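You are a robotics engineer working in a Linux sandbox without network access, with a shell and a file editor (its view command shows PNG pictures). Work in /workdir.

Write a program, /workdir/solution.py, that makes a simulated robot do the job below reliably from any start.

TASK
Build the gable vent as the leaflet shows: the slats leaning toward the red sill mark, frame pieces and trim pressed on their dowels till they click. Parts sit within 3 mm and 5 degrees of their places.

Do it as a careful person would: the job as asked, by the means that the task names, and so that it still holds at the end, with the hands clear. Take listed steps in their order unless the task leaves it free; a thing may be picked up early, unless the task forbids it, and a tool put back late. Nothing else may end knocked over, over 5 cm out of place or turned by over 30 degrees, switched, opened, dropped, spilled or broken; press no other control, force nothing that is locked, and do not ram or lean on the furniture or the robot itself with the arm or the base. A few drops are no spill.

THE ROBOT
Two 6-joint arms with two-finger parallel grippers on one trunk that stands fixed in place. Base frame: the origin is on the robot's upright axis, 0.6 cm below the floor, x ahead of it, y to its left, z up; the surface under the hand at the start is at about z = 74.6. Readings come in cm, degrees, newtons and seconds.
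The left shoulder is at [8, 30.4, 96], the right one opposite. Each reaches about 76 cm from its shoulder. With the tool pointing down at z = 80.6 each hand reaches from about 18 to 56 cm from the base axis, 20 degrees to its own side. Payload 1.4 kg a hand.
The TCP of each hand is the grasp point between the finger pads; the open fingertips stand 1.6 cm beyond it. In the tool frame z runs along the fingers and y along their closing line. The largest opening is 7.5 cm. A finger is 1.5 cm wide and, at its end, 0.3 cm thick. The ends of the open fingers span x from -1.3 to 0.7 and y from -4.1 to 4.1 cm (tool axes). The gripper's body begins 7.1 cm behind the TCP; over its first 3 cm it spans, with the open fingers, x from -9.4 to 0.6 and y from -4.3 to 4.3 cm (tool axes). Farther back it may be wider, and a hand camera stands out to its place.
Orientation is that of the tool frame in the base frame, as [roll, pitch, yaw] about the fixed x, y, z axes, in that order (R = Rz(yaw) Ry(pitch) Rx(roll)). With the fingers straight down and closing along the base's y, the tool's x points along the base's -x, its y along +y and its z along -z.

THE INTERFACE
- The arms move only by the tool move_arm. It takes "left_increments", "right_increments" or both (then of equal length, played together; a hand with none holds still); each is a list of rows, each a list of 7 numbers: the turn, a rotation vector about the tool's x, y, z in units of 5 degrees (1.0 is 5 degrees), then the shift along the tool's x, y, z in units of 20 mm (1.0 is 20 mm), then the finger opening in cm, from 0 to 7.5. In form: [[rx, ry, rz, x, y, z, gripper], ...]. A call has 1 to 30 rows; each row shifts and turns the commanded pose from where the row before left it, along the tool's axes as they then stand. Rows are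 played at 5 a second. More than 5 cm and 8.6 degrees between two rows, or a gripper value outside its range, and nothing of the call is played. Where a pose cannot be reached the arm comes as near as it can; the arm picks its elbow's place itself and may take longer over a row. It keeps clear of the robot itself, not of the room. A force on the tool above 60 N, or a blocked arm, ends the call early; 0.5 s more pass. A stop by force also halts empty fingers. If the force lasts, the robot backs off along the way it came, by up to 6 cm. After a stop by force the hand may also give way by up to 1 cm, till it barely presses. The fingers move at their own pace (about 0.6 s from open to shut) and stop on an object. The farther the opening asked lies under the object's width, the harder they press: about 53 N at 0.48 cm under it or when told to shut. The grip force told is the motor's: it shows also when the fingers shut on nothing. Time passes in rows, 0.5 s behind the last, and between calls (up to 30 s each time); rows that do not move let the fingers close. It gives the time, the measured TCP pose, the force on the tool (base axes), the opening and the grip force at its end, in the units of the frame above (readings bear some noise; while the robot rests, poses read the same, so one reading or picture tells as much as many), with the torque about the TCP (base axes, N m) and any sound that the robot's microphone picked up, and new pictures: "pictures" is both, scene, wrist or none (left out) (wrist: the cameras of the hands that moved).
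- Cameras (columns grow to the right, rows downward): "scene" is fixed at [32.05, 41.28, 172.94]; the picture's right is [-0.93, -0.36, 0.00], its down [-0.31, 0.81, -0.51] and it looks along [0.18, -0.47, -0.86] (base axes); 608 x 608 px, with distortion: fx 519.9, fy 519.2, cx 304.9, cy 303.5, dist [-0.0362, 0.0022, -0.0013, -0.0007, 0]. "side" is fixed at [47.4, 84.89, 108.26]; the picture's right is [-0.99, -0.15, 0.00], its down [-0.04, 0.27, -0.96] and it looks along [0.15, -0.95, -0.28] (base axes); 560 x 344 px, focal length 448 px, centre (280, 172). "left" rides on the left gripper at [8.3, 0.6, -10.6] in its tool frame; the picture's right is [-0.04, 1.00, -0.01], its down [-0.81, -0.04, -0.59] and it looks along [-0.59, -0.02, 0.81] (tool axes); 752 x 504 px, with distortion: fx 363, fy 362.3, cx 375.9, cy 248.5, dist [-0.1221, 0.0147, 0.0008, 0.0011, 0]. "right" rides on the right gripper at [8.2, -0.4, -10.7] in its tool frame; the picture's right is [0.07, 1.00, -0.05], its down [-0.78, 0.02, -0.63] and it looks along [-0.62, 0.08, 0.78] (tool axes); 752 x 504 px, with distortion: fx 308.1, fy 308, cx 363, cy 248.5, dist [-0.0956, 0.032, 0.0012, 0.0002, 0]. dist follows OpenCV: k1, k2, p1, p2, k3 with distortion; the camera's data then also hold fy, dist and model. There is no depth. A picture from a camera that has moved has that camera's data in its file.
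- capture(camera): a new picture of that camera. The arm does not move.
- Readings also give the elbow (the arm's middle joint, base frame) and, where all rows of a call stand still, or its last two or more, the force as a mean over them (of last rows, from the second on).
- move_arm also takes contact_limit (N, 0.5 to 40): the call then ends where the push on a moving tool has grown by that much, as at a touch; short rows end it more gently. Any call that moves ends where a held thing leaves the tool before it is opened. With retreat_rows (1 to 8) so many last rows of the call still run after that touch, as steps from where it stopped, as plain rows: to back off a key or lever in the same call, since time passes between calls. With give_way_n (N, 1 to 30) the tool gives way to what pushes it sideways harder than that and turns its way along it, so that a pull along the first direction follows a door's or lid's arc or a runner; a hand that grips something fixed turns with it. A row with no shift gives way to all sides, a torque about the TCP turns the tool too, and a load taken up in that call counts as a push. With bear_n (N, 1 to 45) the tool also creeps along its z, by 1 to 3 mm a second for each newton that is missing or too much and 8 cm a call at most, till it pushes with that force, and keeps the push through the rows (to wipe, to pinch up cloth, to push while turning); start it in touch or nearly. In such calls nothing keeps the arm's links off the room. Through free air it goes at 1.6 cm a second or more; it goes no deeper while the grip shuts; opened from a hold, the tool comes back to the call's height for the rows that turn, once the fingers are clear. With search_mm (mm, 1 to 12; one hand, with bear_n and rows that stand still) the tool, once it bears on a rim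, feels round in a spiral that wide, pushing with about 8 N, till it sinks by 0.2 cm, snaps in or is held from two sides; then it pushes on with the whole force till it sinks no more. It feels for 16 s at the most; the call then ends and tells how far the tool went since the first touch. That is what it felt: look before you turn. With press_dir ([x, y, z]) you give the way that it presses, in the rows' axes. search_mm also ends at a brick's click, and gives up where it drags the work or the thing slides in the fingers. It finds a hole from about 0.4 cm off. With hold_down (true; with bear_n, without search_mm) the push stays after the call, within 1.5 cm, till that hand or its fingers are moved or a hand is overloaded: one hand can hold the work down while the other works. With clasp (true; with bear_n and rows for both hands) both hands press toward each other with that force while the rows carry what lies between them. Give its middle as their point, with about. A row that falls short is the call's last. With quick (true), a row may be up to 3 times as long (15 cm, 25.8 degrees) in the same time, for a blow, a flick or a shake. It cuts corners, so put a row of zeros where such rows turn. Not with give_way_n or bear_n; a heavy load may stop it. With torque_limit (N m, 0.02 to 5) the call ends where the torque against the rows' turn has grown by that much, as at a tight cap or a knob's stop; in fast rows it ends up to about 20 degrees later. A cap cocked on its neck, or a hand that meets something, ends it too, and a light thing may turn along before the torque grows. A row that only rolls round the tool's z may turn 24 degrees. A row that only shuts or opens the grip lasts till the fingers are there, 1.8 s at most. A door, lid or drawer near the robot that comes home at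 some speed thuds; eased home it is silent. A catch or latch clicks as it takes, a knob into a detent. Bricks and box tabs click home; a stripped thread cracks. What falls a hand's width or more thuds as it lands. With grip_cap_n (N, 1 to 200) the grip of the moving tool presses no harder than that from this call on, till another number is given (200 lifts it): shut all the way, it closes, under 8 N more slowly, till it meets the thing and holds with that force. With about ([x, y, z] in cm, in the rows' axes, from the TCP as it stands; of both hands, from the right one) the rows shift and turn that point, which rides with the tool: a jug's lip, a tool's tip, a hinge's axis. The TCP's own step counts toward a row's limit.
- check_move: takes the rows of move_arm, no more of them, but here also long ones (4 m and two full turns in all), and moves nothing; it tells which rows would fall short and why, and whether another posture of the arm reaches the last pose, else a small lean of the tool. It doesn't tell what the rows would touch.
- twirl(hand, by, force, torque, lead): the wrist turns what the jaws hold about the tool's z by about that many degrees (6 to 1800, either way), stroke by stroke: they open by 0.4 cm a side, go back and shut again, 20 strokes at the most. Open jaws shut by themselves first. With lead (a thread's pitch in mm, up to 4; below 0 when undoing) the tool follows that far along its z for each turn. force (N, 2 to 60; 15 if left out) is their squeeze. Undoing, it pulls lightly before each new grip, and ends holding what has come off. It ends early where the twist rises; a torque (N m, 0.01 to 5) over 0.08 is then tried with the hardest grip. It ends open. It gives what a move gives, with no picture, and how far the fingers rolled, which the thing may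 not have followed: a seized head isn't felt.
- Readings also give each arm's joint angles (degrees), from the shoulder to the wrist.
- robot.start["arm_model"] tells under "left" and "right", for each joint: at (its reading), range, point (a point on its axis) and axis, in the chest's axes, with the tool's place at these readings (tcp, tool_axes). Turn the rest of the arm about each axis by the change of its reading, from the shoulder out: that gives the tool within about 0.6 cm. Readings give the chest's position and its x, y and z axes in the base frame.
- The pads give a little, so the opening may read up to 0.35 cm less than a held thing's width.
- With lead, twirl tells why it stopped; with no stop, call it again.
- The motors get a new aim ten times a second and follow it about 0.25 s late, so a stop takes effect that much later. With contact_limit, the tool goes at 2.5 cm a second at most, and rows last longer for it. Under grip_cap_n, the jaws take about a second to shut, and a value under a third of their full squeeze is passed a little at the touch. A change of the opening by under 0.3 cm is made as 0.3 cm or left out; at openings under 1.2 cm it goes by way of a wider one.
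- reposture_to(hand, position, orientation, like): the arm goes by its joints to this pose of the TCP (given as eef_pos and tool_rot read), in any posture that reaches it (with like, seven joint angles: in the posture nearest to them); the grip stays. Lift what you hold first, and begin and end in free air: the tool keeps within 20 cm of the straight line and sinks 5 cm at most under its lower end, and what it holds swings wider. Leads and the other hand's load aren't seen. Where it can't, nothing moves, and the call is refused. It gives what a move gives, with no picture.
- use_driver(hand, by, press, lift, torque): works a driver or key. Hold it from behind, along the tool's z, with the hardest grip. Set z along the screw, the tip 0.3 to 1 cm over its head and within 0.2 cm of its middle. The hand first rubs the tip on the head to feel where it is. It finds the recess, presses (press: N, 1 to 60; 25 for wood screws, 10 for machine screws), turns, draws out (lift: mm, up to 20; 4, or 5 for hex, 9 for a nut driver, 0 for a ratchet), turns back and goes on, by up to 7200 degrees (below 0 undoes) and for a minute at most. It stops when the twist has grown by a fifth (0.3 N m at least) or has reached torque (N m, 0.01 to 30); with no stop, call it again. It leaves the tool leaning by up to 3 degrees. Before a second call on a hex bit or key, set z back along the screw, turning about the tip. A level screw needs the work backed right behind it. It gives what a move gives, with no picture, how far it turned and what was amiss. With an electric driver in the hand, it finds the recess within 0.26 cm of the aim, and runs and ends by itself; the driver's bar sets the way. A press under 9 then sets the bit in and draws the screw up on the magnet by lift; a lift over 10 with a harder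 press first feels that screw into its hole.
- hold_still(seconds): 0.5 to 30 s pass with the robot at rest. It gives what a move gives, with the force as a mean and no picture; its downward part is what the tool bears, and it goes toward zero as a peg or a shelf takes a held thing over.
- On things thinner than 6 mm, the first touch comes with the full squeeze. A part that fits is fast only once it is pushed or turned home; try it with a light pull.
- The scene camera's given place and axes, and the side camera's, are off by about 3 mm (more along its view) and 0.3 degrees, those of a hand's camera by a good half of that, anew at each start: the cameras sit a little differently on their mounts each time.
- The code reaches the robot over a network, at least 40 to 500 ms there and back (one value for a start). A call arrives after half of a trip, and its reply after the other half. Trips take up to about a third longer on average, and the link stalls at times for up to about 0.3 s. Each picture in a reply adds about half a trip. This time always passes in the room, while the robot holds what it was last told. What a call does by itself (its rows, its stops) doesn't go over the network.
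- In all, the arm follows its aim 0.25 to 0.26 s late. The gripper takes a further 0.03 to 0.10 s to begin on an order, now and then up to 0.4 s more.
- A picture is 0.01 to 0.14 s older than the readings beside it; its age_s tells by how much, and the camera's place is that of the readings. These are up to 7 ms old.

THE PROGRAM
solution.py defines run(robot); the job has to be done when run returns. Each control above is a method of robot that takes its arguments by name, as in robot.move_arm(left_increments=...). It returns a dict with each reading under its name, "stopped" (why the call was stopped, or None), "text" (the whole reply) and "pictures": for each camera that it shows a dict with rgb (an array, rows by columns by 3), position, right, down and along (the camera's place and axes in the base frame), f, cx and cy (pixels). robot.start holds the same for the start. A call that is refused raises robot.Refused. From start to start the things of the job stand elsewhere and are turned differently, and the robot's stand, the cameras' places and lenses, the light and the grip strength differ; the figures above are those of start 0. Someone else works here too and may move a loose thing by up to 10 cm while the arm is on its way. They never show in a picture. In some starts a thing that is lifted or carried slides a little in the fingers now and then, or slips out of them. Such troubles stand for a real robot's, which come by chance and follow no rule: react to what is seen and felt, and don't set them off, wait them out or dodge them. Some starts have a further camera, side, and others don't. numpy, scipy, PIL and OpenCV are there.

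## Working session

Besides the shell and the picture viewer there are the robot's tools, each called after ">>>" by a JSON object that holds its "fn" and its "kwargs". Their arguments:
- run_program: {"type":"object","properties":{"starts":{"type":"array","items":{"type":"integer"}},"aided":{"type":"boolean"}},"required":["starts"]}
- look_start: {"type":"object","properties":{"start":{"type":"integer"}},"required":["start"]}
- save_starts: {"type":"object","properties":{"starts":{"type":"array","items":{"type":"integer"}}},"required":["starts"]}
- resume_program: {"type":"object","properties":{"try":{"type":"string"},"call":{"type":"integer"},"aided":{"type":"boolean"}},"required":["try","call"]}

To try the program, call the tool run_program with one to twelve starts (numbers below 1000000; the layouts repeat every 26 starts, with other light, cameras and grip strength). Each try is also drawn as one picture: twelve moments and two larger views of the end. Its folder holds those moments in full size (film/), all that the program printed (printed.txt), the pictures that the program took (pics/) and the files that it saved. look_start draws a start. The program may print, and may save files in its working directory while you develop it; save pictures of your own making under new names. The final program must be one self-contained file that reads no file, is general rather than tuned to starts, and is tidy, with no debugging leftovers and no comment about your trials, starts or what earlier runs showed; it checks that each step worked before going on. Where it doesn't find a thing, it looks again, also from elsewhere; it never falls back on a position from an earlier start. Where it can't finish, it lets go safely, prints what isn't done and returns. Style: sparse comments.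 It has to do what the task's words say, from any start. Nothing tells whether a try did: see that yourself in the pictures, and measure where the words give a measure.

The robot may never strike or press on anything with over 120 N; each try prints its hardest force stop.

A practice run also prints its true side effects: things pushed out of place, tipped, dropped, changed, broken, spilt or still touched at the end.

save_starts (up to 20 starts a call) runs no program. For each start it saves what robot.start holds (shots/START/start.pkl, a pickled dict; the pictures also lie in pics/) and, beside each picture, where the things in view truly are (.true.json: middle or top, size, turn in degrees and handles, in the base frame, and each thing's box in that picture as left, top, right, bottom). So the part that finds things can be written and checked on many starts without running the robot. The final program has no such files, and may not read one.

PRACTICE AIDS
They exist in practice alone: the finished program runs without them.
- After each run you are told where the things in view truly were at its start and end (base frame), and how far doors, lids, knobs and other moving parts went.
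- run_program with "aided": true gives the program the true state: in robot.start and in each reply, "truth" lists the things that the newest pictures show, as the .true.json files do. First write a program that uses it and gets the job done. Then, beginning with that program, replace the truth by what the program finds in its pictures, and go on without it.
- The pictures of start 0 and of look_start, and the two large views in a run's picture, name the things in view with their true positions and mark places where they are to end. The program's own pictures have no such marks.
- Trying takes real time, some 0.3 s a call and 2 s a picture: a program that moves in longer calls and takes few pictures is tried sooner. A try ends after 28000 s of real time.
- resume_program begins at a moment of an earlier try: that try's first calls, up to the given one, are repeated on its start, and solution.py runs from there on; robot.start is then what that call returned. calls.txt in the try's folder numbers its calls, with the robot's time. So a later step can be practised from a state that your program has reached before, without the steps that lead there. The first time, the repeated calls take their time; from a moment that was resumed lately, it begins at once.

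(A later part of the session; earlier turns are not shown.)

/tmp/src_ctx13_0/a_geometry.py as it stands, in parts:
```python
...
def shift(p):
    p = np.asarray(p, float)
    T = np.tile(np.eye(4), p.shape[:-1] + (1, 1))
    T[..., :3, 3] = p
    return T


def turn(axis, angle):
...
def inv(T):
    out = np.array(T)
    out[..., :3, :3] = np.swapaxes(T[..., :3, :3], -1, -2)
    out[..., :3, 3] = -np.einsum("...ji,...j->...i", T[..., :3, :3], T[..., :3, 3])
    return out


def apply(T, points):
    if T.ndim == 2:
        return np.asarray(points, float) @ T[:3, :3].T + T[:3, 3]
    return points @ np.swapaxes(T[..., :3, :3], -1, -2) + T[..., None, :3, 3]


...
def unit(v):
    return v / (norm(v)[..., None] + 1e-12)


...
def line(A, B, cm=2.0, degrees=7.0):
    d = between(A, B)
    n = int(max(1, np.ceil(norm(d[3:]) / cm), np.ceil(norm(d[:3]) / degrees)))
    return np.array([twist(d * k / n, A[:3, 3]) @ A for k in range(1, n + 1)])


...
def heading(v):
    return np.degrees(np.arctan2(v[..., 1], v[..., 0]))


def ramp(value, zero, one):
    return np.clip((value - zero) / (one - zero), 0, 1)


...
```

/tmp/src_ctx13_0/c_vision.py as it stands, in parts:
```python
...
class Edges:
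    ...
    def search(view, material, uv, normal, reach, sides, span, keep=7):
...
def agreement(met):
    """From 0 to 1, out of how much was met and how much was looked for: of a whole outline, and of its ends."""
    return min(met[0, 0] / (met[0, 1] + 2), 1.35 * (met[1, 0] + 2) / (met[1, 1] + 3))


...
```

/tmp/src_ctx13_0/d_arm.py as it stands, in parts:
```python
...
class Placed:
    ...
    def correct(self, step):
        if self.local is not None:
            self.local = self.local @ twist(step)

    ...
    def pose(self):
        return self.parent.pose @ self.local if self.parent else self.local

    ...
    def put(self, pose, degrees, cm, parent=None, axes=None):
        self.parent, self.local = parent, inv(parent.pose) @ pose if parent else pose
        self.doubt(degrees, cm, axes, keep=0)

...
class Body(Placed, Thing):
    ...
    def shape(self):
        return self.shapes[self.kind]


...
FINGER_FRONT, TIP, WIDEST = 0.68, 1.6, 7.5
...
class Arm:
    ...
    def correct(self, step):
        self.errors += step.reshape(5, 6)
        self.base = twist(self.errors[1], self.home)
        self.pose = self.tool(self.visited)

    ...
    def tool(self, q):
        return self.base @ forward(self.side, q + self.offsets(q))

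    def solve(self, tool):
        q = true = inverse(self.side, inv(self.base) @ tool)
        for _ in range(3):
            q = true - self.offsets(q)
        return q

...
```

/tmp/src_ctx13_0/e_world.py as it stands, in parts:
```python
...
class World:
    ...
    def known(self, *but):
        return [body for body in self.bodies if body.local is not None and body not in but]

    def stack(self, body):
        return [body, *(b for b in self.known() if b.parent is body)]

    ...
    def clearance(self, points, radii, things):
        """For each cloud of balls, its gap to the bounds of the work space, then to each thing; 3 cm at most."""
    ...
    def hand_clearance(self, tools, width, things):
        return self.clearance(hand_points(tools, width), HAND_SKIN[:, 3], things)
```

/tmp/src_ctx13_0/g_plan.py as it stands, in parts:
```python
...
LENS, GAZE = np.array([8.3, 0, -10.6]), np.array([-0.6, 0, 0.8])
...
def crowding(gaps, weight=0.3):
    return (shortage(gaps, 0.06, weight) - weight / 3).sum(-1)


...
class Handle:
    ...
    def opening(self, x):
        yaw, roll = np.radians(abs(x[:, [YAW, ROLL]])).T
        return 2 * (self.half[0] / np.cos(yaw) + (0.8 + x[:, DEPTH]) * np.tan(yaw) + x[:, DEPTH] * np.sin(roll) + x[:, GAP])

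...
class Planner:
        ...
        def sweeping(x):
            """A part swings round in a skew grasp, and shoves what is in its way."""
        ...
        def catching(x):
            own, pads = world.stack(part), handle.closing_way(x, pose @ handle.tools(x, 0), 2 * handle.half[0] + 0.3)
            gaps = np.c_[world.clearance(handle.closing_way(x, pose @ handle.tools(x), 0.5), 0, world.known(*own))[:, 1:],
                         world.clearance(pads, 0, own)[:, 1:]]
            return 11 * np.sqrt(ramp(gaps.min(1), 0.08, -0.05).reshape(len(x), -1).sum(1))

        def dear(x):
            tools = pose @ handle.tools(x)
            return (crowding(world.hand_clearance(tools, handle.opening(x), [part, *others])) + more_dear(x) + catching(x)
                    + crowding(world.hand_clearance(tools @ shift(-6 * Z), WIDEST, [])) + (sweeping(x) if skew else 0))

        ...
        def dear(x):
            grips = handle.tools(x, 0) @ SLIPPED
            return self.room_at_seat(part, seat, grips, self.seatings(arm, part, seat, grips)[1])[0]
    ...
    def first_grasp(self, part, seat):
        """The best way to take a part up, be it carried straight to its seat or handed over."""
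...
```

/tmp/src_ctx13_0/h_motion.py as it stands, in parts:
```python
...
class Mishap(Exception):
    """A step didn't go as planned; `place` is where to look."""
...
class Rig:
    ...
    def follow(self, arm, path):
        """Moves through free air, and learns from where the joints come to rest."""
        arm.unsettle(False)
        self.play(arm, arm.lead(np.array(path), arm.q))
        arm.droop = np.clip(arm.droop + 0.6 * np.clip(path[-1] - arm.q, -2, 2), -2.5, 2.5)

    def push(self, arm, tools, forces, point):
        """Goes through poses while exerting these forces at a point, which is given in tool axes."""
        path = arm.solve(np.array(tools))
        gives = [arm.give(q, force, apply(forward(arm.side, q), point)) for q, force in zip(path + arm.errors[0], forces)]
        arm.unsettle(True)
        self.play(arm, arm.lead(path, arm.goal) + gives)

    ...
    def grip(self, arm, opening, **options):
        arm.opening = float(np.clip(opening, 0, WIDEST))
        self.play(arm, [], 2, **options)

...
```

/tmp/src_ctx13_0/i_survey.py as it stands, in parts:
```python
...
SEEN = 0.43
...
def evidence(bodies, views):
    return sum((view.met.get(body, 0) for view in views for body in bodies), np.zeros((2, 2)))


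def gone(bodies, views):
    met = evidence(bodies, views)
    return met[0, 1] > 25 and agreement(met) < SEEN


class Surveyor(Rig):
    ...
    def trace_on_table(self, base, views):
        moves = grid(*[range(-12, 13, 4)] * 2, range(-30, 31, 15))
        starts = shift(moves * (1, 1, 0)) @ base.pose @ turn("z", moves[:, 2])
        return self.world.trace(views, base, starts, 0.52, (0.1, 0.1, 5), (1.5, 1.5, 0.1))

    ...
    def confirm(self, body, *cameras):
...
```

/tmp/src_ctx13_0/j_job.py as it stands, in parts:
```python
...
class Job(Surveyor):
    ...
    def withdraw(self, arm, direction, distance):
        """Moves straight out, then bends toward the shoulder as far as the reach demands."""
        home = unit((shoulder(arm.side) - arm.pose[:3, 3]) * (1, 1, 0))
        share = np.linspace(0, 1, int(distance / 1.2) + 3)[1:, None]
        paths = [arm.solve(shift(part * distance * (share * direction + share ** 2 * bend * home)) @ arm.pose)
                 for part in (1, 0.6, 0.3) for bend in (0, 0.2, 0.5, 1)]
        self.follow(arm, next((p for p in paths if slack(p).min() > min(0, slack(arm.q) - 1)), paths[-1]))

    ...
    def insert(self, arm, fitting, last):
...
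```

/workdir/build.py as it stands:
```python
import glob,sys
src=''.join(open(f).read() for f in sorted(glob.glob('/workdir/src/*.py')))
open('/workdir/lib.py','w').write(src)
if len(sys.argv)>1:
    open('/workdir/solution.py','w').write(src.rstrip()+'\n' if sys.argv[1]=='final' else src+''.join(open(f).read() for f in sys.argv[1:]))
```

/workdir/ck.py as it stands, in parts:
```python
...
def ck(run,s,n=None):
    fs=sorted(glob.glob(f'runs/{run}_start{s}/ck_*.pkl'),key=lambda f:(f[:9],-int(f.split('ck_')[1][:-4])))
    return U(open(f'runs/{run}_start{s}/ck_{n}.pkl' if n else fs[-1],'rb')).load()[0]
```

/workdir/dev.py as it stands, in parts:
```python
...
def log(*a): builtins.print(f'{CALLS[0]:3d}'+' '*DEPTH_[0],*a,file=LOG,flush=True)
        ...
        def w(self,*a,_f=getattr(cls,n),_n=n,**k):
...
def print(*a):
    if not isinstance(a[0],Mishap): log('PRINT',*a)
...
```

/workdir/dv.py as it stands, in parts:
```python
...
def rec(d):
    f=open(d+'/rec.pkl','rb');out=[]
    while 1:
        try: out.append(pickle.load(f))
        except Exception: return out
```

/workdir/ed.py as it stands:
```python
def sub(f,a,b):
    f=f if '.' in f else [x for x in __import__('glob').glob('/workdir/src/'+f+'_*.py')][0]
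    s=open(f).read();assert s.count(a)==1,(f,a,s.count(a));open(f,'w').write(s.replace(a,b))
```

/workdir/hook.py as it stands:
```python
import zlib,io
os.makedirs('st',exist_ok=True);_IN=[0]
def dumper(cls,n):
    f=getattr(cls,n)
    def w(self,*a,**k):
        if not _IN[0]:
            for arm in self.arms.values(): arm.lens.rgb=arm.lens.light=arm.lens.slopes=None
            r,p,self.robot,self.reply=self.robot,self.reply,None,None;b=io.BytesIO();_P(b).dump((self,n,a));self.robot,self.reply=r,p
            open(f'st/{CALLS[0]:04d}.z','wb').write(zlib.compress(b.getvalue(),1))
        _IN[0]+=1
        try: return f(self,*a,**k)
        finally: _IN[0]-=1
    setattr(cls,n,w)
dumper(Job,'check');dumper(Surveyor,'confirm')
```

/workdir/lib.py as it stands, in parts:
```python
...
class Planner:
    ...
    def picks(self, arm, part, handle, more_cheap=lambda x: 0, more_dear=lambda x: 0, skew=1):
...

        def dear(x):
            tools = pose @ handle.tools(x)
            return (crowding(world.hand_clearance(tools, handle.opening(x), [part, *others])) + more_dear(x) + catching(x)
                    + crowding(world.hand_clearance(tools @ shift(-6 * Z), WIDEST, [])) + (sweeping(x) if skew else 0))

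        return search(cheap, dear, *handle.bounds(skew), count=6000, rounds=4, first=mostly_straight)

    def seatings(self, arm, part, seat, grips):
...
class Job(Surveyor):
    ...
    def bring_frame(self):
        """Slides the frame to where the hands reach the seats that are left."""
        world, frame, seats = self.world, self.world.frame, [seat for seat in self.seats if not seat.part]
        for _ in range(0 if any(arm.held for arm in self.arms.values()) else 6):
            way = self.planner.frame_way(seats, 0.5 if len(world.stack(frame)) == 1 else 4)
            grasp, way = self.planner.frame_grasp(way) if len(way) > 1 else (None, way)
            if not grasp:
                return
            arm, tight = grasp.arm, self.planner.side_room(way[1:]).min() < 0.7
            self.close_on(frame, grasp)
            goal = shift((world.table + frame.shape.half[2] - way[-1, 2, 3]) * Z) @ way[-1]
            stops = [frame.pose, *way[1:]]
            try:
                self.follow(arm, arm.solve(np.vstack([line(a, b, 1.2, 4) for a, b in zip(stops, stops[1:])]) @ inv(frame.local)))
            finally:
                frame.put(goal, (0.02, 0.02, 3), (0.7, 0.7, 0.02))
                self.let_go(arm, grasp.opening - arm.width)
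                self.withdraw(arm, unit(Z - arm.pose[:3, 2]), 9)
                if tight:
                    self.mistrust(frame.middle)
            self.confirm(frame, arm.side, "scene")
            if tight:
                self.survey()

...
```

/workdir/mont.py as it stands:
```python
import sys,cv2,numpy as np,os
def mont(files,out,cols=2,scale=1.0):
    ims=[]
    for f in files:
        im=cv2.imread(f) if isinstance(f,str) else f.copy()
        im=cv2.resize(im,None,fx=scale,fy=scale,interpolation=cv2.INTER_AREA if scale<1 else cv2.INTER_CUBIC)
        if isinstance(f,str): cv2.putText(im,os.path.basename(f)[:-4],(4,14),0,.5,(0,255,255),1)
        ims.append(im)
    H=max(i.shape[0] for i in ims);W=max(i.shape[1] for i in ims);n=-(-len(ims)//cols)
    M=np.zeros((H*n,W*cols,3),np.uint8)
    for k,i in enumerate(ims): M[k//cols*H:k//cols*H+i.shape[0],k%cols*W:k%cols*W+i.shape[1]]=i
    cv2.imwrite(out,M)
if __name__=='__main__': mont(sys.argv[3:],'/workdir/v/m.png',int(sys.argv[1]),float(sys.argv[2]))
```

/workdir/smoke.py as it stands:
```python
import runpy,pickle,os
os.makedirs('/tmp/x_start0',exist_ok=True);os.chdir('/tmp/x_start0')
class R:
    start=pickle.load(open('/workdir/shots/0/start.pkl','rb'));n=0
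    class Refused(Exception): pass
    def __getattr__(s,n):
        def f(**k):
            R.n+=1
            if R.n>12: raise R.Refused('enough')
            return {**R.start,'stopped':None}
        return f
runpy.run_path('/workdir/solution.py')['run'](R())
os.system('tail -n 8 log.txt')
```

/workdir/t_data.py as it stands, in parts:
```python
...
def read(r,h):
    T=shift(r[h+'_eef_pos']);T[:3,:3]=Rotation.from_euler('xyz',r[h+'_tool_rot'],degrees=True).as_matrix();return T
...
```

```bash
cd /workdir && cat > /tmp/q.py <<'E'
import sys; sys.path.insert(0,'/workdir')
from dv import *
R=rec('runs/044_start266')
for c,n,k,r in R:
    if (291<=c<=303 or 478<=c<=487) and n=='move_arm':
        s=[(*np.round(t['centre'],1).tolist(),round(t['yaw'])) for t in r.get('truth') or [] if 'frame' in t['name']][:1]
        print(c,len(k.get('left_increments',[])),r['left_eef_pos'],r['left_tool_rot'],r['left_contact_force'],r['left_width'],r['stopped'],s,[v for kk,v in r.items() if 'out of' in kk])
E
python3 - < /tmp/q.py; awk '$1>=286 && $1<=303' runs/044_start266/log.txt | grep -v "^ *[0-9]*  *see [slr] [a-z0-9/ ]*$" | cut -c1-200; cat dev.py | head -150
```

```text
294 4 [44.46, 7.78, 83.41] [179.7, 4.0, -177.2] [0.4, -0.4, 3.0] 5.0 None [(46.5, -0.1, 75.9, 95)] []
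295 7 [44.49, 7.87, 79.52] [179.5, 3.7, -177.3] [-1.8, 0.5, 2.3] 5.0 None [(46.5, -0.1, 75.9, 95)] []
296 2 [44.61, 7.85, 79.56] [179.7, 3.9, -177.4] [0.5, 0.2, -0.1] 5.0 None [(46.5, -0.1, 75.9, 95)] []
297 2 [44.62, 7.93, 79.41] [179.5, 4.1, -177.4] [0.9, -1.8, -0.5] 2.34 None [(46.5, -0.1, 75.9, 95)] []
298 17 [32.83, 5.86, 79.46] [180.0, 10.4, -179.6] [6.0, -0.8, -3.4] 2.36 None [(35.2, -1.8, 75.9, 94)] []
299 2 [30.7, 5.01, 79.56] [-178.5, 6.4, 175.8] [3.3, -2.5, -2.8] 4.95 None [(34.9, -2.0, 75.9, 94)] []
300 10 [29.47, 5.28, 88.29] [-179.2, 4.8, 173.5] [0.6, 0.9, -2.8] 4.95 None [(34.9, -2.0, 75.9, 94)] []
479 4 [34.23, 6.14, 83.47] [-179.4, -7.1, -179.2] [0.0, 0.1, 1.9] 5.0 None [(34.9, -2.0, 75.9, 94)] []
480 7 [33.7, 6.07, 79.6] [-179.6, -7.0, -179.2] [0.9, 0.6, 1.5] 5.0 None [(34.9, -2.0, 75.9, 94)] []
481 2 [33.65, 6.05, 79.45] [-179.5, -7.0, -179.0] [-0.8, 2.4, 1.4] 2.34 None [(34.9, -2.0, 75.9, 94)] []
482 5 [32.35, 7.15, 79.49] [-178.3, -4.0, 177.1] [6.8, -5.2, -0.1] 2.36 None [(33.2, -0.9, 75.9, 91)] []
483 2 [31.98, 7.47, 79.57] [-178.6, -4.7, 174.4] [6.5, -2.9, -1.4] 4.95 None [(33.2, -0.9, 75.9, 91)] []
484 10 [31.84, 8.16, 88.08] [-179.4, -6.1, 173.2] [-0.5, -0.3, -3.5] 4.95 None [(33.2, -0.9, 75.9, 91)] []
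289  take_stock 
289 bring_frame 
289  frame_grasp  -> G(l c2.1 [-0.2  0.9 -2.5  3.   1.3  0.   0. ])  27.2s
289  close_on frame@[47  0 75] G(l c2.1 [-0.2  0.9 -2.5  3.   1.3  0.   0. ])
293   see l bo62/159 le72/249 ri81/131 FR71/76 
293   see s bo71/147 FR64/101 [ 0.09 -0.07 -0.02  0.03 -0.01  0.02]
294   settle 0.06/0.13 in 0
296   settle 0.13/0.15 in 1
303  see l bo64/176 lo85/109 le56/234 ri63/115 FR56/138 
303  see s bo70/147 ri35/79 le45/48 FR30/99 [ 0.18 -0.16  5.94 -0.08 -0.71  0.02]
303 FRAME 31,-2,94
303 fill >sill rail
303  fetch >sill rail
303   close_on rail@[ 58 -23  78] G(r c6.7 [-0.8  0.9 -9.6  2.7  1.1  0.  -8.2])
import pickle,time,os
np.set_printoptions(precision=2,suppress=True,linewidth=200)
REC=open('rec.pkl','wb');LOG=open('log.txt','w');DEPTH_=[0];CALLS=[0];T0=time.time()
import builtins
def log(*a): builtins.print(f'{CALLS[0]:3d}'+' '*DEPTH_[0],*a,file=LOG,flush=True)
def brief(a):
    if isinstance(a,Arm): return a.side[0].upper()
    if isinstance(a,Body): return f'{a.kind}@{np.round(a.middle).astype(int) if a.local is not None else None}'
    if isinstance(a,Seat): return '>'+a.name
    if isinstance(a,Grasp): return f'G({a.arm.side[0]} c{a.cost:.1f} {a.x.round(1)})'
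    if isinstance(a,(float,np.floating)): return f'{a:.2f}'
    if isinstance(a,(bool,np.bool_,str)): return str(a)
    if isinstance(a,tuple): return ' '.join(map(brief,a))
    return ''
def trace(cls,*names):
    for n in names:
        if not hasattr(cls,n): continue
        def w(self,*a,_f=getattr(cls,n),_n=n,**k):
            if cls is not Planner: log(_n,brief(a))
            DEPTH_[0]+=1;t=time.process_time()
            try: r=_f(self,*a,**k)
            except Mishap as e:
                if not hasattr(e,'told'): log('MISHAP',e);e.told=1
                raise
            finally: DEPTH_[0]-=1
            if cls is Planner: log(_n,brief(a),'->',brief(r),f'{time.process_time()-t:.1f}s')
            return r
        setattr(cls,n,w)
_gi=Grasp.__init__
def gi(self,arm,handle,x,cost): _gi(self,arm,handle,x,cost);self.x=x
Grasp.__init__=gi
def overlay(v,things):
    im=v.rgb[...,::-1].copy();cv2.drawContours(im,cv2.findContours(v.blocked,1,1)[0],-1,(120,0,0),1)
    for t in things:
        col={'left jamb':(255,0,0),'right jamb':(0,0,255),'rail':(255,0,255),'slat':(0,255,0),'frame':(255,255,0),'board':(0,255,255)}.get(t.kind,(255,100,0))
        for p in v.project(outline(v,t,[o for o in things if o is not t],6)[0]): cv2.circle(im,tuple(np.rint(p*16).astype(int).tolist()),9,col,-1,cv2.LINE_AA,4)
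    return im
_st=World.study;os.makedirs('ov',exist_ok=True)
def st(self,views,focus=None):
    l0=focus and focus.local;_st(self,views,focus)
    for v in views:
        n=v.arm.side[0] if v.arm else 's'
        log('see',n,' '.join(f'{b.kind[:2].upper() if b is focus else b.kind[:2]}{q*100:.0f}/{c:.0f}' for b,(q,c) in ((b,(agreement(m),m[0,1])) for b,m in v.met.items()) if c>100 or q<.45 and c>30 or b is focus or b.kind=='frame'),between(np.eye(4),inv(l0)@focus.local) if focus and v is views[-1] else '')
        cv2.imwrite(f'ov/{CALLS[0]:03d}{n}.jpg',overlay(v,[b.at(b.pose) for b in self.known()]))
World.study=st
Body.grade=0
class Spy:
    def __init__(s,robot): s.r=robot;s.start=robot.start;s.Refused=robot.Refused;s.truth=robot.start.get('truth');s.keys=set(robot.start)|{'left_mean force','right_mean force'}
    def __getattr__(s,n):
        if n[0]=='_': raise AttributeError(n)
        def f(**k):
            r=getattr(s.r,n)(**k);CALLS[0]+=1
            pickle.dump((CALLS[0],n,k,{a:b for a,b in r.items() if a!='pictures'}),REC);REC.flush()
            if n=='capture': s.truth=r.get('truth')
            for key in r:
                if key not in s.keys and key not in('taken','stops so far') and 'allow a turn' not in key or key=='stopped' and r[key]: log('!!',key,':',str(r[key])[:200])
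            return r
        return f
trace(Planner,'frame_grasp')
trace(Job,*[n for n in vars(Job) if n[0]!='_' and n not in('withdraw','slide','feed','poise','touch','let_go','check','occupant','persist','build','secure','insert','oversee')])
trace(Surveyor,'survey','take_stock')
def report(w):
    import sys;sys.path.insert(0,'/workdir');import dv,tr
    T,sz=dv.from_truth(tr.truth(int(os.getcwd().split('start')[-1])%26));o='';ft=[x for x in T if x.kind=='frame'][0];off=w.frame.middle-ft.middle
    for b in w.bodies:
        if b.local is None: o+=f' [{b.kind} NONE]';continue
        x=min((x for x in T if x.kind==b.kind),key=lambda x:norm(x.middle-b.middle),default=b)
        d=norm(x.middle+off-b.middle);a=min(apart(b.pose@f,x.pose)[1] for f in b.shape.flips)
        o+=f' {b.kind[:2]}{b.grade*100:.0f}'+(f'({d:.1f},{a:.0f}/{getattr(x,"tilt",0):.0f})' if d>.7 or abs(a-getattr(x,"tilt",0))>4 else '')
    return f'sz{w.size-sz:+.3f} off{off} edge{w.edge}'+o
def true_of(job,kind,near):
    N={'screened back frame':'frame','cedar slat':'slat','frame rail':'rail'}
    T=[t for t in job.robot.truth or [] if N.get(t['name'],t['name'])==kind]
    t=min(T,key=lambda t:norm(np.array(t['centre'])-near),default=None)
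    return t and (t['centre'],t['yaw'],t['tilt'])
def checkpoint(job,name):
    r,job.robot=job.robot,None;pickle.dump(job,open(f'ck_{CALLS[0]}.pkl','wb'));job.robot=r;log('CHECKPOINT',name)
class _P(pickle.Pickler):
    def persistent_id(s,o):
        if isinstance(o,type) and globals().get(o.__name__) is o and o.__module__==Job.__module__: return o.__name__
class _U(pickle.Unpickler):
    def persistent_load(s,n): return globals()[n]
def checkpoint(job,name,*extra):
    r,job.robot=job.robot,None;_P(open(f'ck_{CALLS[0]}.pkl','wb')).dump((job,*extra));job.robot=r;log('CHECKPOINT',name)
def restore(robot,f):
    job,*extra=_U(open(f,'rb')).load();job.robot=Spy(robot);return (job,*extra)
_se=Rig.settle
def se(self,*a,**k):
    c=CALLS[0];e=_se(self,*a,**k);log(f'settle {e:.2f}/{a[2]} in {CALLS[0]-c}');return e
Rig.settle=se
_he=Fitting.heights
def he(self):
    import sys;log('offs' if sys._getframe(1).f_code.co_name=='insert' else 'felt',*self.offsets());return _he(self)
Fitting.heights=he
def guarded(f):
    def g(robot):
        try: f(robot)
        except Exception:
            import traceback;log('CRASH',traceback.format_exc()[-700:])
    return g
_fi=Job.persist
def fi(self,*a):
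    if self.world.edge is not None: checkpoint(self,a[0].name)
    _fi(self,*a)
    if a: log('truth',true_of(self,a[0].kind,a[0].part.middle),true_of(self,'frame',0))
Job.persist=fi
_bf=Job.bring_frame
def bf(self):
    if not hasattr(self,'rep'): self.rep=1;log(report(self.world));checkpoint(self,'surveyed')
    _bf(self);f=self.world.frame;log('FRAME',f'{f.middle[0]:.0f},{f.middle[1]:.0f},{heading(f.pose[:2,0]):.0f}')
Job.bring_frame=bf
_sg=Planner.seating
def sg(self,*a):
    import sys;r=_sg(self,*a)
    if sys._getframe(1).f_code.co_name=='get_ready' or r[0]>NO: log(f'seating {r[0]:.1f} rel {r[2]}')
    return r
Planner.seating=sg
_tr=World.trace
def tr_(self,v,b,*a):
    l=b.local;r=_tr(self,v,b,*a);log('TRACE',r,between(np.eye(4),inv(l)@b.local));return r
World.trace=tr_
_fd=Finder.find
def fd(self,*a):
    k=self.world.known();r=_fd(self,*a)
    if self.world.edge is not None:
        for b in self.world.known(*k): log('found',brief(b),f'{b.grade:.2f}',b.pose[2,:3])
    return r
Finder.find=fd
def print(*a):
    if not isinstance(a[0],Mishap): log('PRINT',*a)
_run=run
@guarded
def run(robot):
    _run(Spy(robot));import resource;log(f'END {time.time()-T0:.0f}s {time.process_time():.0f}cpu MB',resource.getrusage(0).ru_maxrss//1024)
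_gt=Rig.go_through
def gt(self,arm,stops):
    _f=self.follow;n=[0]
    def f(a,p):
        _f(a,p);n[0]+=1;d=a.q+a.lag+a.weight(a.q)-a.aim
        if abs(d).max()>1.6: log('adrift',n[0],d,a.q.round())
    self.follow=f
    try: _gt(self,arm,stops)
    finally: del self.follow
Rig.go_through=gt
```

```bash
cd /workdir && python3 - <<'E'
import cv2,numpy as np
a=cv2.imread('runs/044_start292/ov/779r.jpg');b=cv2.imread('runs/044_start292/ov/779s.jpg');c=cv2.imread('runs/044_start292/ov/782s.jpg')
f=lambda b:cv2.resize(b[170:400,270:520],None,fx=3,fy=3,interpolation=cv2.INTER_CUBIC)
a=cv2.resize(a,(1128,756))
o=np.zeros((756+690,1500,3),np.uint8);o[:756,:1128]=a;o[756:,:750]=f(b);o[756:,750:]=f(c)
cv2.imwrite('v/m.png',o)
E
```

```text
(no output)
```

View /workdir/v/m.png

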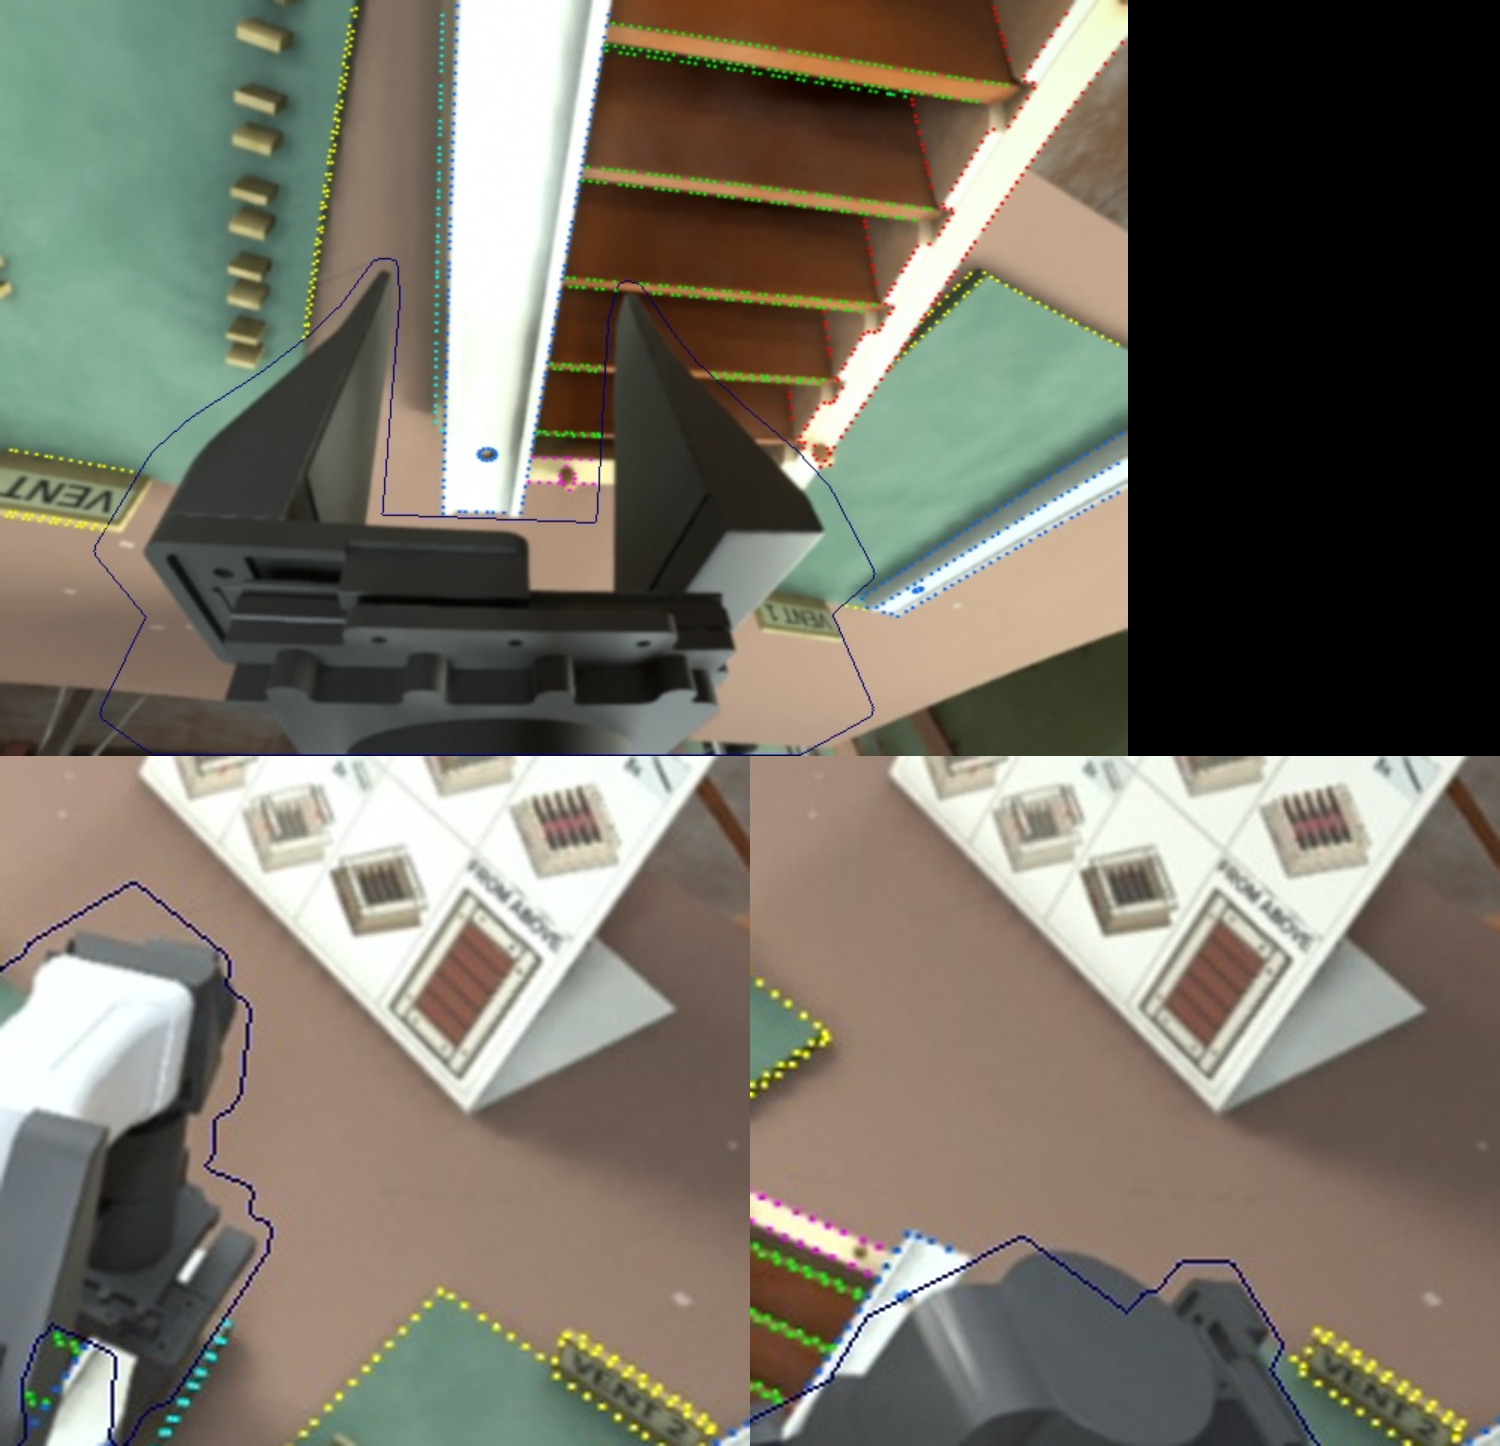

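```bash
cd /workdir && awk '$1==392 || $1==432 || $1==474' runs/044_start266/log.txt | cut -c1-120; grep -n "PITCH\|SLOT" src/b_shapes.py | head; python3 - <<'E'
# frame's own agreement summed over each take_stock in recent runs
import glob,re,numpy as np
out=[]
for d in sorted(glob.glob('/workdir/runs/04[0-4]_start*')):
    try: L=open(d+'/log.txt').read().split('\n')
    except: continue
    for i,l in enumerate(L):
        if 'take_stock' in l and int(l.split()[0])>60:
            a=b=0
            for m in L[i+1:]:
                if ' see ' not in m: break
                g=re.search(r'fr(\d+)/(\d+)',m)
                if g: a+=int(g[1])*int(g[2]);b+=int(g[2])
            if b: out.append((round(a/b),d[-12:],l.split()[0]))
print(len(out),sorted(out)[:14])
E
```

```text
392  take_stock 
392   see s bo70/146 lo65/103 fr22/78 ri31/60 
392   see l fr36/177 le53/152 ri68/132 ra5/61 bo65/119 
392   see l bo61/158 ri83/182 le68/137 fr63/68 
392   see r ri65/173 le45/149 fr29/139 
392   see r ri59/194 le43/154 fr16/86 ra10/62 
392 bring_frame 
392 FRAME 31,-2,94
392 fill >sill rail
432  take_stock 
432   see s bo70/146 lo67/104 fr26/92 ri31/62 
432   see l ri53/178 fr14/155 le60/115 ra5/84 
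432   see l bo59/128 ri84/132 fr47/56 
432   see r ri76/153 le53/142 fr48/98 
432   see r fr28/142 le55/131 ra23/54 ri26/48 
432 bring_frame 
432  frame_grasp  -> G(l c1.6 [-0.4  0.2  8.4  3.   1.3  0.   0. ])  30.8s
432  close_on frame@[31 -2 75] G(l c1.6 [-0.4  0.2  8.4  3.   1.3  0.   0. ])
474  take_stock 
474   TRACE True [-0.01 -0.07  0.04 -0.01 -4.28 -0.01]
474   see s bo70/147 lo67/104 fr66/96 
474   see l bo71/154 le67/165 fr52/152 ri67/143 ra70/105 ra26/68 
474   see l ri71/121 fr58/99 ra14/91 
474   see r le80/219 fr54/179 ri74/137 ra10/67 
474   see r le77/179 fr64/123 ri72/102 ra4/73 
474 bring_frame 
474  frame_grasp  -> G(l c1.7 [-0.7  0.5  8.2  3.1  1.3  0.   0. ])  30.5s
474  close_on frame@[35 -2 75] G(l c1.7 [-0.7  0.5  8.2  3.1  1.3  0.   0. ])
10:SLOT_PITCH, SLOT_DEPTH, SLOT_HALF, SLOT_FLARE, LEAN = 4.024, 0.58, 0.503, 0.178, 35.0
92:    x, floor, slope, back = inward * t, inward * (t - SLOT_DEPTH), np.tan(np.radians(LEAN)), -inward * X
94:    for y in SLOT_PITCH * np.arange(-2, 3):
96:            wall = y + k * SLOT_HALF
97:            top.append(wall - h * slope + k * SLOT_FLARE)
167:            *(Seat(f"slat {k + 3}", "slat", (0, k * SLOT_PITCH, low), turn("x", LEAN) @ across) for k in range(2, -3, -1)),
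119 [(29, '044_start266', '432'), (32, '044_start266', '392'), (35, '044_start266', '453'), (41, '040_start162', '541'), (41, '040_start162', '881'), (42, '040_start162', '1050'), (42, '040_start162', '1302'), (42, '040_start162', '637'), (46, '040_start162', '1608'), (47, '040_start162', '1205'), (47, '044_start261', '719'), (48, '040_start162', '1481'), (49, '040_start162', '1752'), (49, '040_start162', '1900')]
```

```bash
cd /workdir && cat > /tmp/e.py <<'E'
import sys; sys.path.insert(0,'/workdir')
from ed import sub
sub('i','''        if frame.local is not None and len(world.stack(frame)) > 1 and gone(world.stack(frame), views):
            if not any(self.trace_on_table(frame, [view]) for view in views[:4]):
                raise Mishap("the vent isn't where it was")
''','''        vent = world.stack(frame)
        if len(vent) > 1 and (gone(vent, views) or gone([frame], views)):  # the jambs also match one slot off
            if not any(self.trace_on_table(frame, [view]) for view in views[:4]) and gone(vent, views):
                raise Mishap("the vent isn't where it was")
''')
sub('i','''        if agreement(evidence([body], views)) < SEEN:
            raise''','''        if agreement(evidence(self.world.stack(body), views)) < SEEN:
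            raise''')
sub('j','''        views = self.confirm(part, arm.side, giver.side if giver else "scene")
        loose''','''        self.planner.failed_grasps.append(tool(0))
        views = self.confirm(part, arm.side, giver.side if giver else "scene")
        loose''')
sub('j','''            self.planner.failed_grasps.append(tool(0))
            self.grip(arm, grasp.opening)
            self.withdraw(arm, -arm.pose[:3, 2], grasp.depth + 3.5)
            raise
''','''            self.grip(arm, grasp.opening)
            self.withdraw(arm, -arm.pose[:3, 2], grasp.depth + 3.5)
            raise
        self.planner.failed_grasps.pop()
''')
E
python3 - < /tmp/e.py; grep -n "def put" -A22 src/*.py | head -60; grep -n "def forget" -A12 src/*.py; grep -n "def lead" -A22 src/d_arm.py; grep -n "def unsettle" -A12 src/d_arm.py; grep -n "def give" -A10 src/d_arm.py
```

```text
src/d_arm.py:60:    def put(self, pose, degrees, cm, parent=None, axes=None):
src/d_arm.py-61-        self.parent, self.local = parent, inv(parent.pose) @ pose if parent else pose
src/d_arm.py-62-        self.doubt(degrees, cm, axes, keep=0)
src/d_arm.py-63-
src/d_arm.py-64-    def forget(self):
src/d_arm.py-65-        self.parent = self.local = None
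src/d_arm.py-66-
src/d_arm.py-67-    def doubt(self, degrees, cm, axes=None, keep=1):
src/d_arm.py-68-        relative = np.eye(4) if axes is None else inv(self.pose) @ axes
src/d_arm.py-69-        self.belief.renew(self.rows, carry(relative, np.zeros(3)) @ spread(degrees, cm), keep)
src/d_arm.py-70-
src/d_arm.py-71-
src/d_arm.py-72-class Body(Placed, Thing):
src/d_arm.py-73-    def __init__(self, belief, kind, shapes):
src/d_arm.py-74-        super().__init__(belief)
src/d_arm.py-75-        self.kind, self.shapes, self.fixed, self.right_way_up = kind, shapes, False, 0.0
src/d_arm.py-76-
src/d_arm.py-77-    @property
src/d_arm.py-78-    def shape(self):
src/d_arm.py-79-        return self.shapes[self.kind]
src/d_arm.py-80-
src/d_arm.py-81-
src/d_arm.py-82-# ---------------------------------------------------------------- one arm
--
src/j_job.py:227:    def put_back(self, arm, tool, wider):
src/j_job.py-228-        self.glide(arm, tool, 0.5)
src/j_job.py-229-        arm.held.put(tool @ arm.held.local, 3, 0.5)
src/j_job.py-230-        self.let_go(arm, wider)
src/j_job.py-231-        self.withdraw(arm, -arm.pose[:3, 2], 7)
src/j_job.py-232-
src/j_job.py-233-    def get_ready(self, arm, seat):
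src/j_job.py-234-        """Passes the part from hand to hand till one holds it so that it can be seated."""
src/j_job.py-235-        part = arm.held
src/j_job.py-236-        for limit in (14, 20, 30, NO):
src/j_job.py-237-            part.doubt((0.5, 3, 0.5), (0.25, 0.05, 0.25), arm.pose)
src/j_job.py-238-            self.confirm(part, arm.side, "scene")
src/j_job.py-239-            cost = self.planner.seating(arm, seat)[0]
src/j_job.py-240-            if cost < limit:
src/j_job.py-241-                return arm
src/j_job.py-242-            _, pose, grasp = self.planner.handover(arm, part, seat, inv(part.local)[None], arm.width, np.zeros(1))
src/j_job.py-243-            if (grasp.cost >= NO or limit == NO) and cost < NO + 12:
src/j_job.py-244-                return arm
src/j_job.py-245-            if grasp.cost >= NO or limit == NO:
src/j_job.py-246-                self.set_down(arm)
src/j_job.py-247-                raise Mishap(f"no way to hand the {part.kind} over", arm.pose[:3, 3])
src/j_job.py-248-            self.travel(arm, arm.solve(pose @ inv(part.local)))
src/j_job.py-249-            part.doubt((0.5, 3, 0.5), (0.2, 0.05, 0.2), arm.pose)
src/d_arm.py:64:    def forget(self):
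src/d_arm.py-65-        self.parent = self.local = None
src/d_arm.py-66-
src/d_arm.py-67-    def doubt(self, degrees, cm, axes=None, keep=1):
src/d_arm.py-68-        relative = np.eye(4) if axes is None else inv(self.pose) @ axes
src/d_arm.py-69-        self.belief.renew(self.rows, carry(relative, np.zeros(3)) @ spread(degrees, cm), keep)
src/d_arm.py-70-
src/d_arm.py-71-
src/d_arm.py-72-class Body(Placed, Thing):
src/d_arm.py-73-    def __init__(self, belief, kind, shapes):
src/d_arm.py-74-        super().__init__(belief)
src/d_arm.py-75-        self.kind, self.shapes, self.fixed, self.right_way_up = kind, shapes, False, 0.0
src/d_arm.py-76-
222:    def lead(self, path, start):
223-        """The aims that take the joints along a path in spite of friction and load."""
224-        lags, self.goal = [], path[-1]
225-        for step in np.diff([start, *path], axis=0):
226-            self.lag = np.clip(self.lag + STICKING * step, -FRICTION, FRICTION)
227-            lags.append(self.lag)
228-        return path + self.droop + self.weight(path) + lags
229-
230-
231-def block(view, hulls, margin):
232-    for hull in hulls:
233-        if ((hull - view.eye) @ view.pose[:3, 2]).min() > 1:
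234-            shape = cv2.convexHull(view.project(hull).astype(np.int32))
235-            cv2.fillConvexPoly(view.blocked, shape, 1)
236-            cv2.polylines(view.blocked, [shape], True, 1, 2 * margin)
237-
238-
172:    def unsettle(self, touching):
173-        """A touch, and the end of one, bends the links a little."""
174-        if touching or self.touching:
175-            self.belief.renew(self.rows[24:], np.diag(WANDER) * (1 + touching), 0.3)
176-            self.correct(np.r_[np.zeros(24), -0.7 * self.errors[4]])
177-        self.touching = touching
178-
179-    def offsets(self, q):
180-        load = own_load(self.side, q)
181-        return self.errors[0] + self.errors[2] * load + self.errors[3] * np.tanh(load / 0.1) + self.errors[4]
182-
183-    def tool(self, q):
184-        return self.base @ forward(self.side, q + self.offsets(q))
212:    def give(self, q, force, point):
213-        """How far beyond q the joints are to be aimed for the hand to exert a force at a point."""
214-        return np.degrees(force @ screws(self.side, q, point)[..., 3:, :]) / 100 / STIFFNESS
215-
216-    def weight(self, q):
217-        if not self.held:
218-            return 0
219-        newtons = 0.0045 * 8 * self.held.shape.boxes[:, 1].prod(1).sum()
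220-        return self.give(q, newtons * Z, (forward(self.side, q) @ self.held.local)[..., :3, 3])
221-
222-    def lead(self, path, start):
```

```bash
cd /workdir && cat > /tmp/e.py <<'E'
import sys; sys.path.insert(0,'/workdir')
from ed import sub
sub('j','''        self.planner.failed_grasps.append(tool(0))
        views = self.confirm(part, arm.side, giver.side if giver else "scene")
        loose''','''        try:
            views = self.confirm(part, arm.side, giver.side if giver else "scene")
        except Mishap:
            if self.surveyed:
                self.planner.failed_grasps.append(tool(0))
            raise
        loose''')
sub('j','''            self.grip(arm, grasp.opening)
            self.withdraw(arm, -arm.pose[:3, 2], grasp.depth + 3.5)
            raise
        self.planner.failed_grasps.pop()
''','''            self.planner.failed_grasps.append(tool(0))
            self.grip(arm, grasp.opening)
            self.withdraw(arm, -arm.pose[:3, 2], grasp.depth + 3.5)
            raise
''')
sub('j','''            goal = shift((world.table + frame.shape.half[2] - way[-1, 2, 3]) * Z) @ way[-1]
            stops = [frame.pose, *way[1:]]
            try:
                self.follow(arm, arm.solve(np.vstack([line(a, b, 1.2, 4) for a, b in zip(stops, stops[1:])]) @ inv(frame.local)))
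            finally:
                frame.put(goal, (0.02, 0.02, 3), (0.7, 0.7, 0.02))
''','''            stops, grip = [frame.pose, *way[1:]], frame.local
            tools = np.vstack([line(a, b, 1.2, 4) for a, b in zip(stops, stops[1:])]) @ inv(grip)
            ahead = unit(np.diff([arm.pose, *tools], axis=0)[:, :3, 3] * (1, 1, 0))
            try:
                self.push(arm, tools, min(len(world.stack(frame)) - 1, 3) * ahead, Z)
            finally:
                pose = arm.pose @ grip
                middle = np.r_[pose[:2, 3], world.table + frame.shape.half[2]]
                frame.put(shift(middle) @ turn("z", heading(pose[:2, 0])), (0.02, 0.02, 3), (0.7, 0.7, 0.02))
''')
sub('g','''        def dear(x):
            tools = pose @ handle.tools(x)
            return (crowding(world.hand_clearance(tools, handle.opening(x), [part, *others])) + more_dear(x) + catching(x)
                    + crowding(world.hand_clearance(tools @ shift(-6 * Z), WIDEST, [])) + (sweeping(x) if skew else 0))
''','''        def dear(x):
            tools = pose @ handle.tools(x)
            sight = world.clearance(apply(tools, np.linspace(LENS - 5 * Z, 0 * Z, 14)), 0, world.known(*world.stack(part)))
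            return (crowding(world.hand_clearance(tools, handle.opening(x), [part, *others])) + more_dear(x) + catching(x)
                    + crowding(world.hand_clearance(tools @ shift(-6 * Z), WIDEST, [])) + (sweeping(x) if skew else 0)
                    + 6 * ramp(sight[:, 1:].min(1), 0.5, -0.3))
''')
E
python3 - < /tmp/e.py; grep -n "def unit" -A4 src/a_geometry.py; grep -n "def box_distance" -A8 src/*.py; cat pk.py; cat ck.py
```

```text
52:def unit(v):
53-    return v / (norm(v)[..., None] + 1e-12)
54-
55-
56-def twist(d, pivot=(0, 0, 0)):
src/b_shapes.py:184:def box_distance(points, solids):
src/b_shapes.py-185-    out = abs(points[..., None, :] - solids[:, 0]) - solids[:, 1]
src/b_shapes.py-186-    return (norm(np.maximum(out, 0)) + np.minimum(out.max(-1), 0)).min(-1)
src/b_shapes.py-187-
src/b_shapes.py-188-
# first-grasp costs on surveyed states
from ck import *
def first(s):
    for d in sorted(glob.glob(f'runs/0*_start{s}'))[::-1]:
        fs=glob.glob(d+'/ck_*.pkl')
        if fs: return min(fs,key=lambda f:int(f.split('ck_')[1][:-4]))
def sim(s):
    f=first(s)
    try: job=U(open(f,'rb')).load()[0]
    except Exception as e: return f'{s} {f} {e}'
    w=job.world;w.correct((0,0));P=job.planner=lib.Planner(w);o=f'{s}:'
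    way=P.frame_way(job.seats,.5)
    if len(way): w.frame.local=way[-1]
    t=time.process_time()
    for seat in job.seats:
        G=[(g.cost,i,p) for i,p in enumerate(w.known()) if p.kind==seat.kind and not p.fixed and (g:=P.first_grasp(p,seat))]
        if not G: o+=' NONE';continue
        c,_,p=min(G);o+=f' {seat.kind[:2]}{c:.0f}';p.put(w.seat_pose(seat),.1,.1,w.frame);p.fixed=True
    return o+f' {time.process_time()-t:.0f}s'
if __name__=='__main__':
    import multiprocessing as mp
    for r in mp.Pool(2).imap(sim,sys.argv[1:]): print(r,flush=True)
from dv import *
import lib,sys
class U(pickle.Unpickler):
    def persistent_load(s,n): return getattr(lib,n)
def ck(run,s,n=None):
    fs=sorted(glob.glob(f'runs/{run}_start{s}/ck_*.pkl'),key=lambda f:(f[:9],-int(f.split('ck_')[1][:-4])))
    return U(open(f'runs/{run}_start{s}/ck_{n}.pkl' if n else fs[-1],'rb')).load()[0]
```

```bash
cd /workdir && python3 build.py dev.py hook.py && cat > /tmp/q.py <<'E'
import sys; sys.path.insert(0,'/workdir')
from ck import *
job=ck('044',270,289);w=job.world;w.correct((0,0));P=job.planner=lib.Planner(w)
seat=[s for s in job.seats if not s.part][0]
for p in w.known():
    if p.kind==seat.kind and not p.fixed:
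      for k in range(2):
        t=time.time();g=P.first_grasp(p,seat);T=p.pose@g.tool
        s=w.clearance(lib.apply(T[None],np.linspace(lib.LENS-5*lib.Z,0*lib.Z,14)),0,w.known(p))[:,1:].min()
        print(g.arm.side,round(g.cost,1),T[:3,3].round(1),T[:3,2].round(2),lib.apply(T,lib.LENS[None]).round(1),s,time.time()-t)
E
python3 - < /tmp/q.py; python3 smoke.py | tail -2
```

```text
right 24.2 [ 63.2 -12.5  76.6] [ 0.41 -0.31 -0.86] [[ 64.1 -14.1  89.9]] 2.6270857012936215 3.5477986335754395
left 24.5 [59.7 -8.3 76.5] [ 0.45 -0.59 -0.67] [[50.7  1.6 77.6]] -0.13350541441126929 3.652912139892578
 12 PRINT Not done: left jamb, right jamb, head rail, sill rail, slat 5, slat 4, slat 3, slat 2, slat 1, left trim, right trim, head trim, sill trim
 12 END 1s 2cpu MB 150
```

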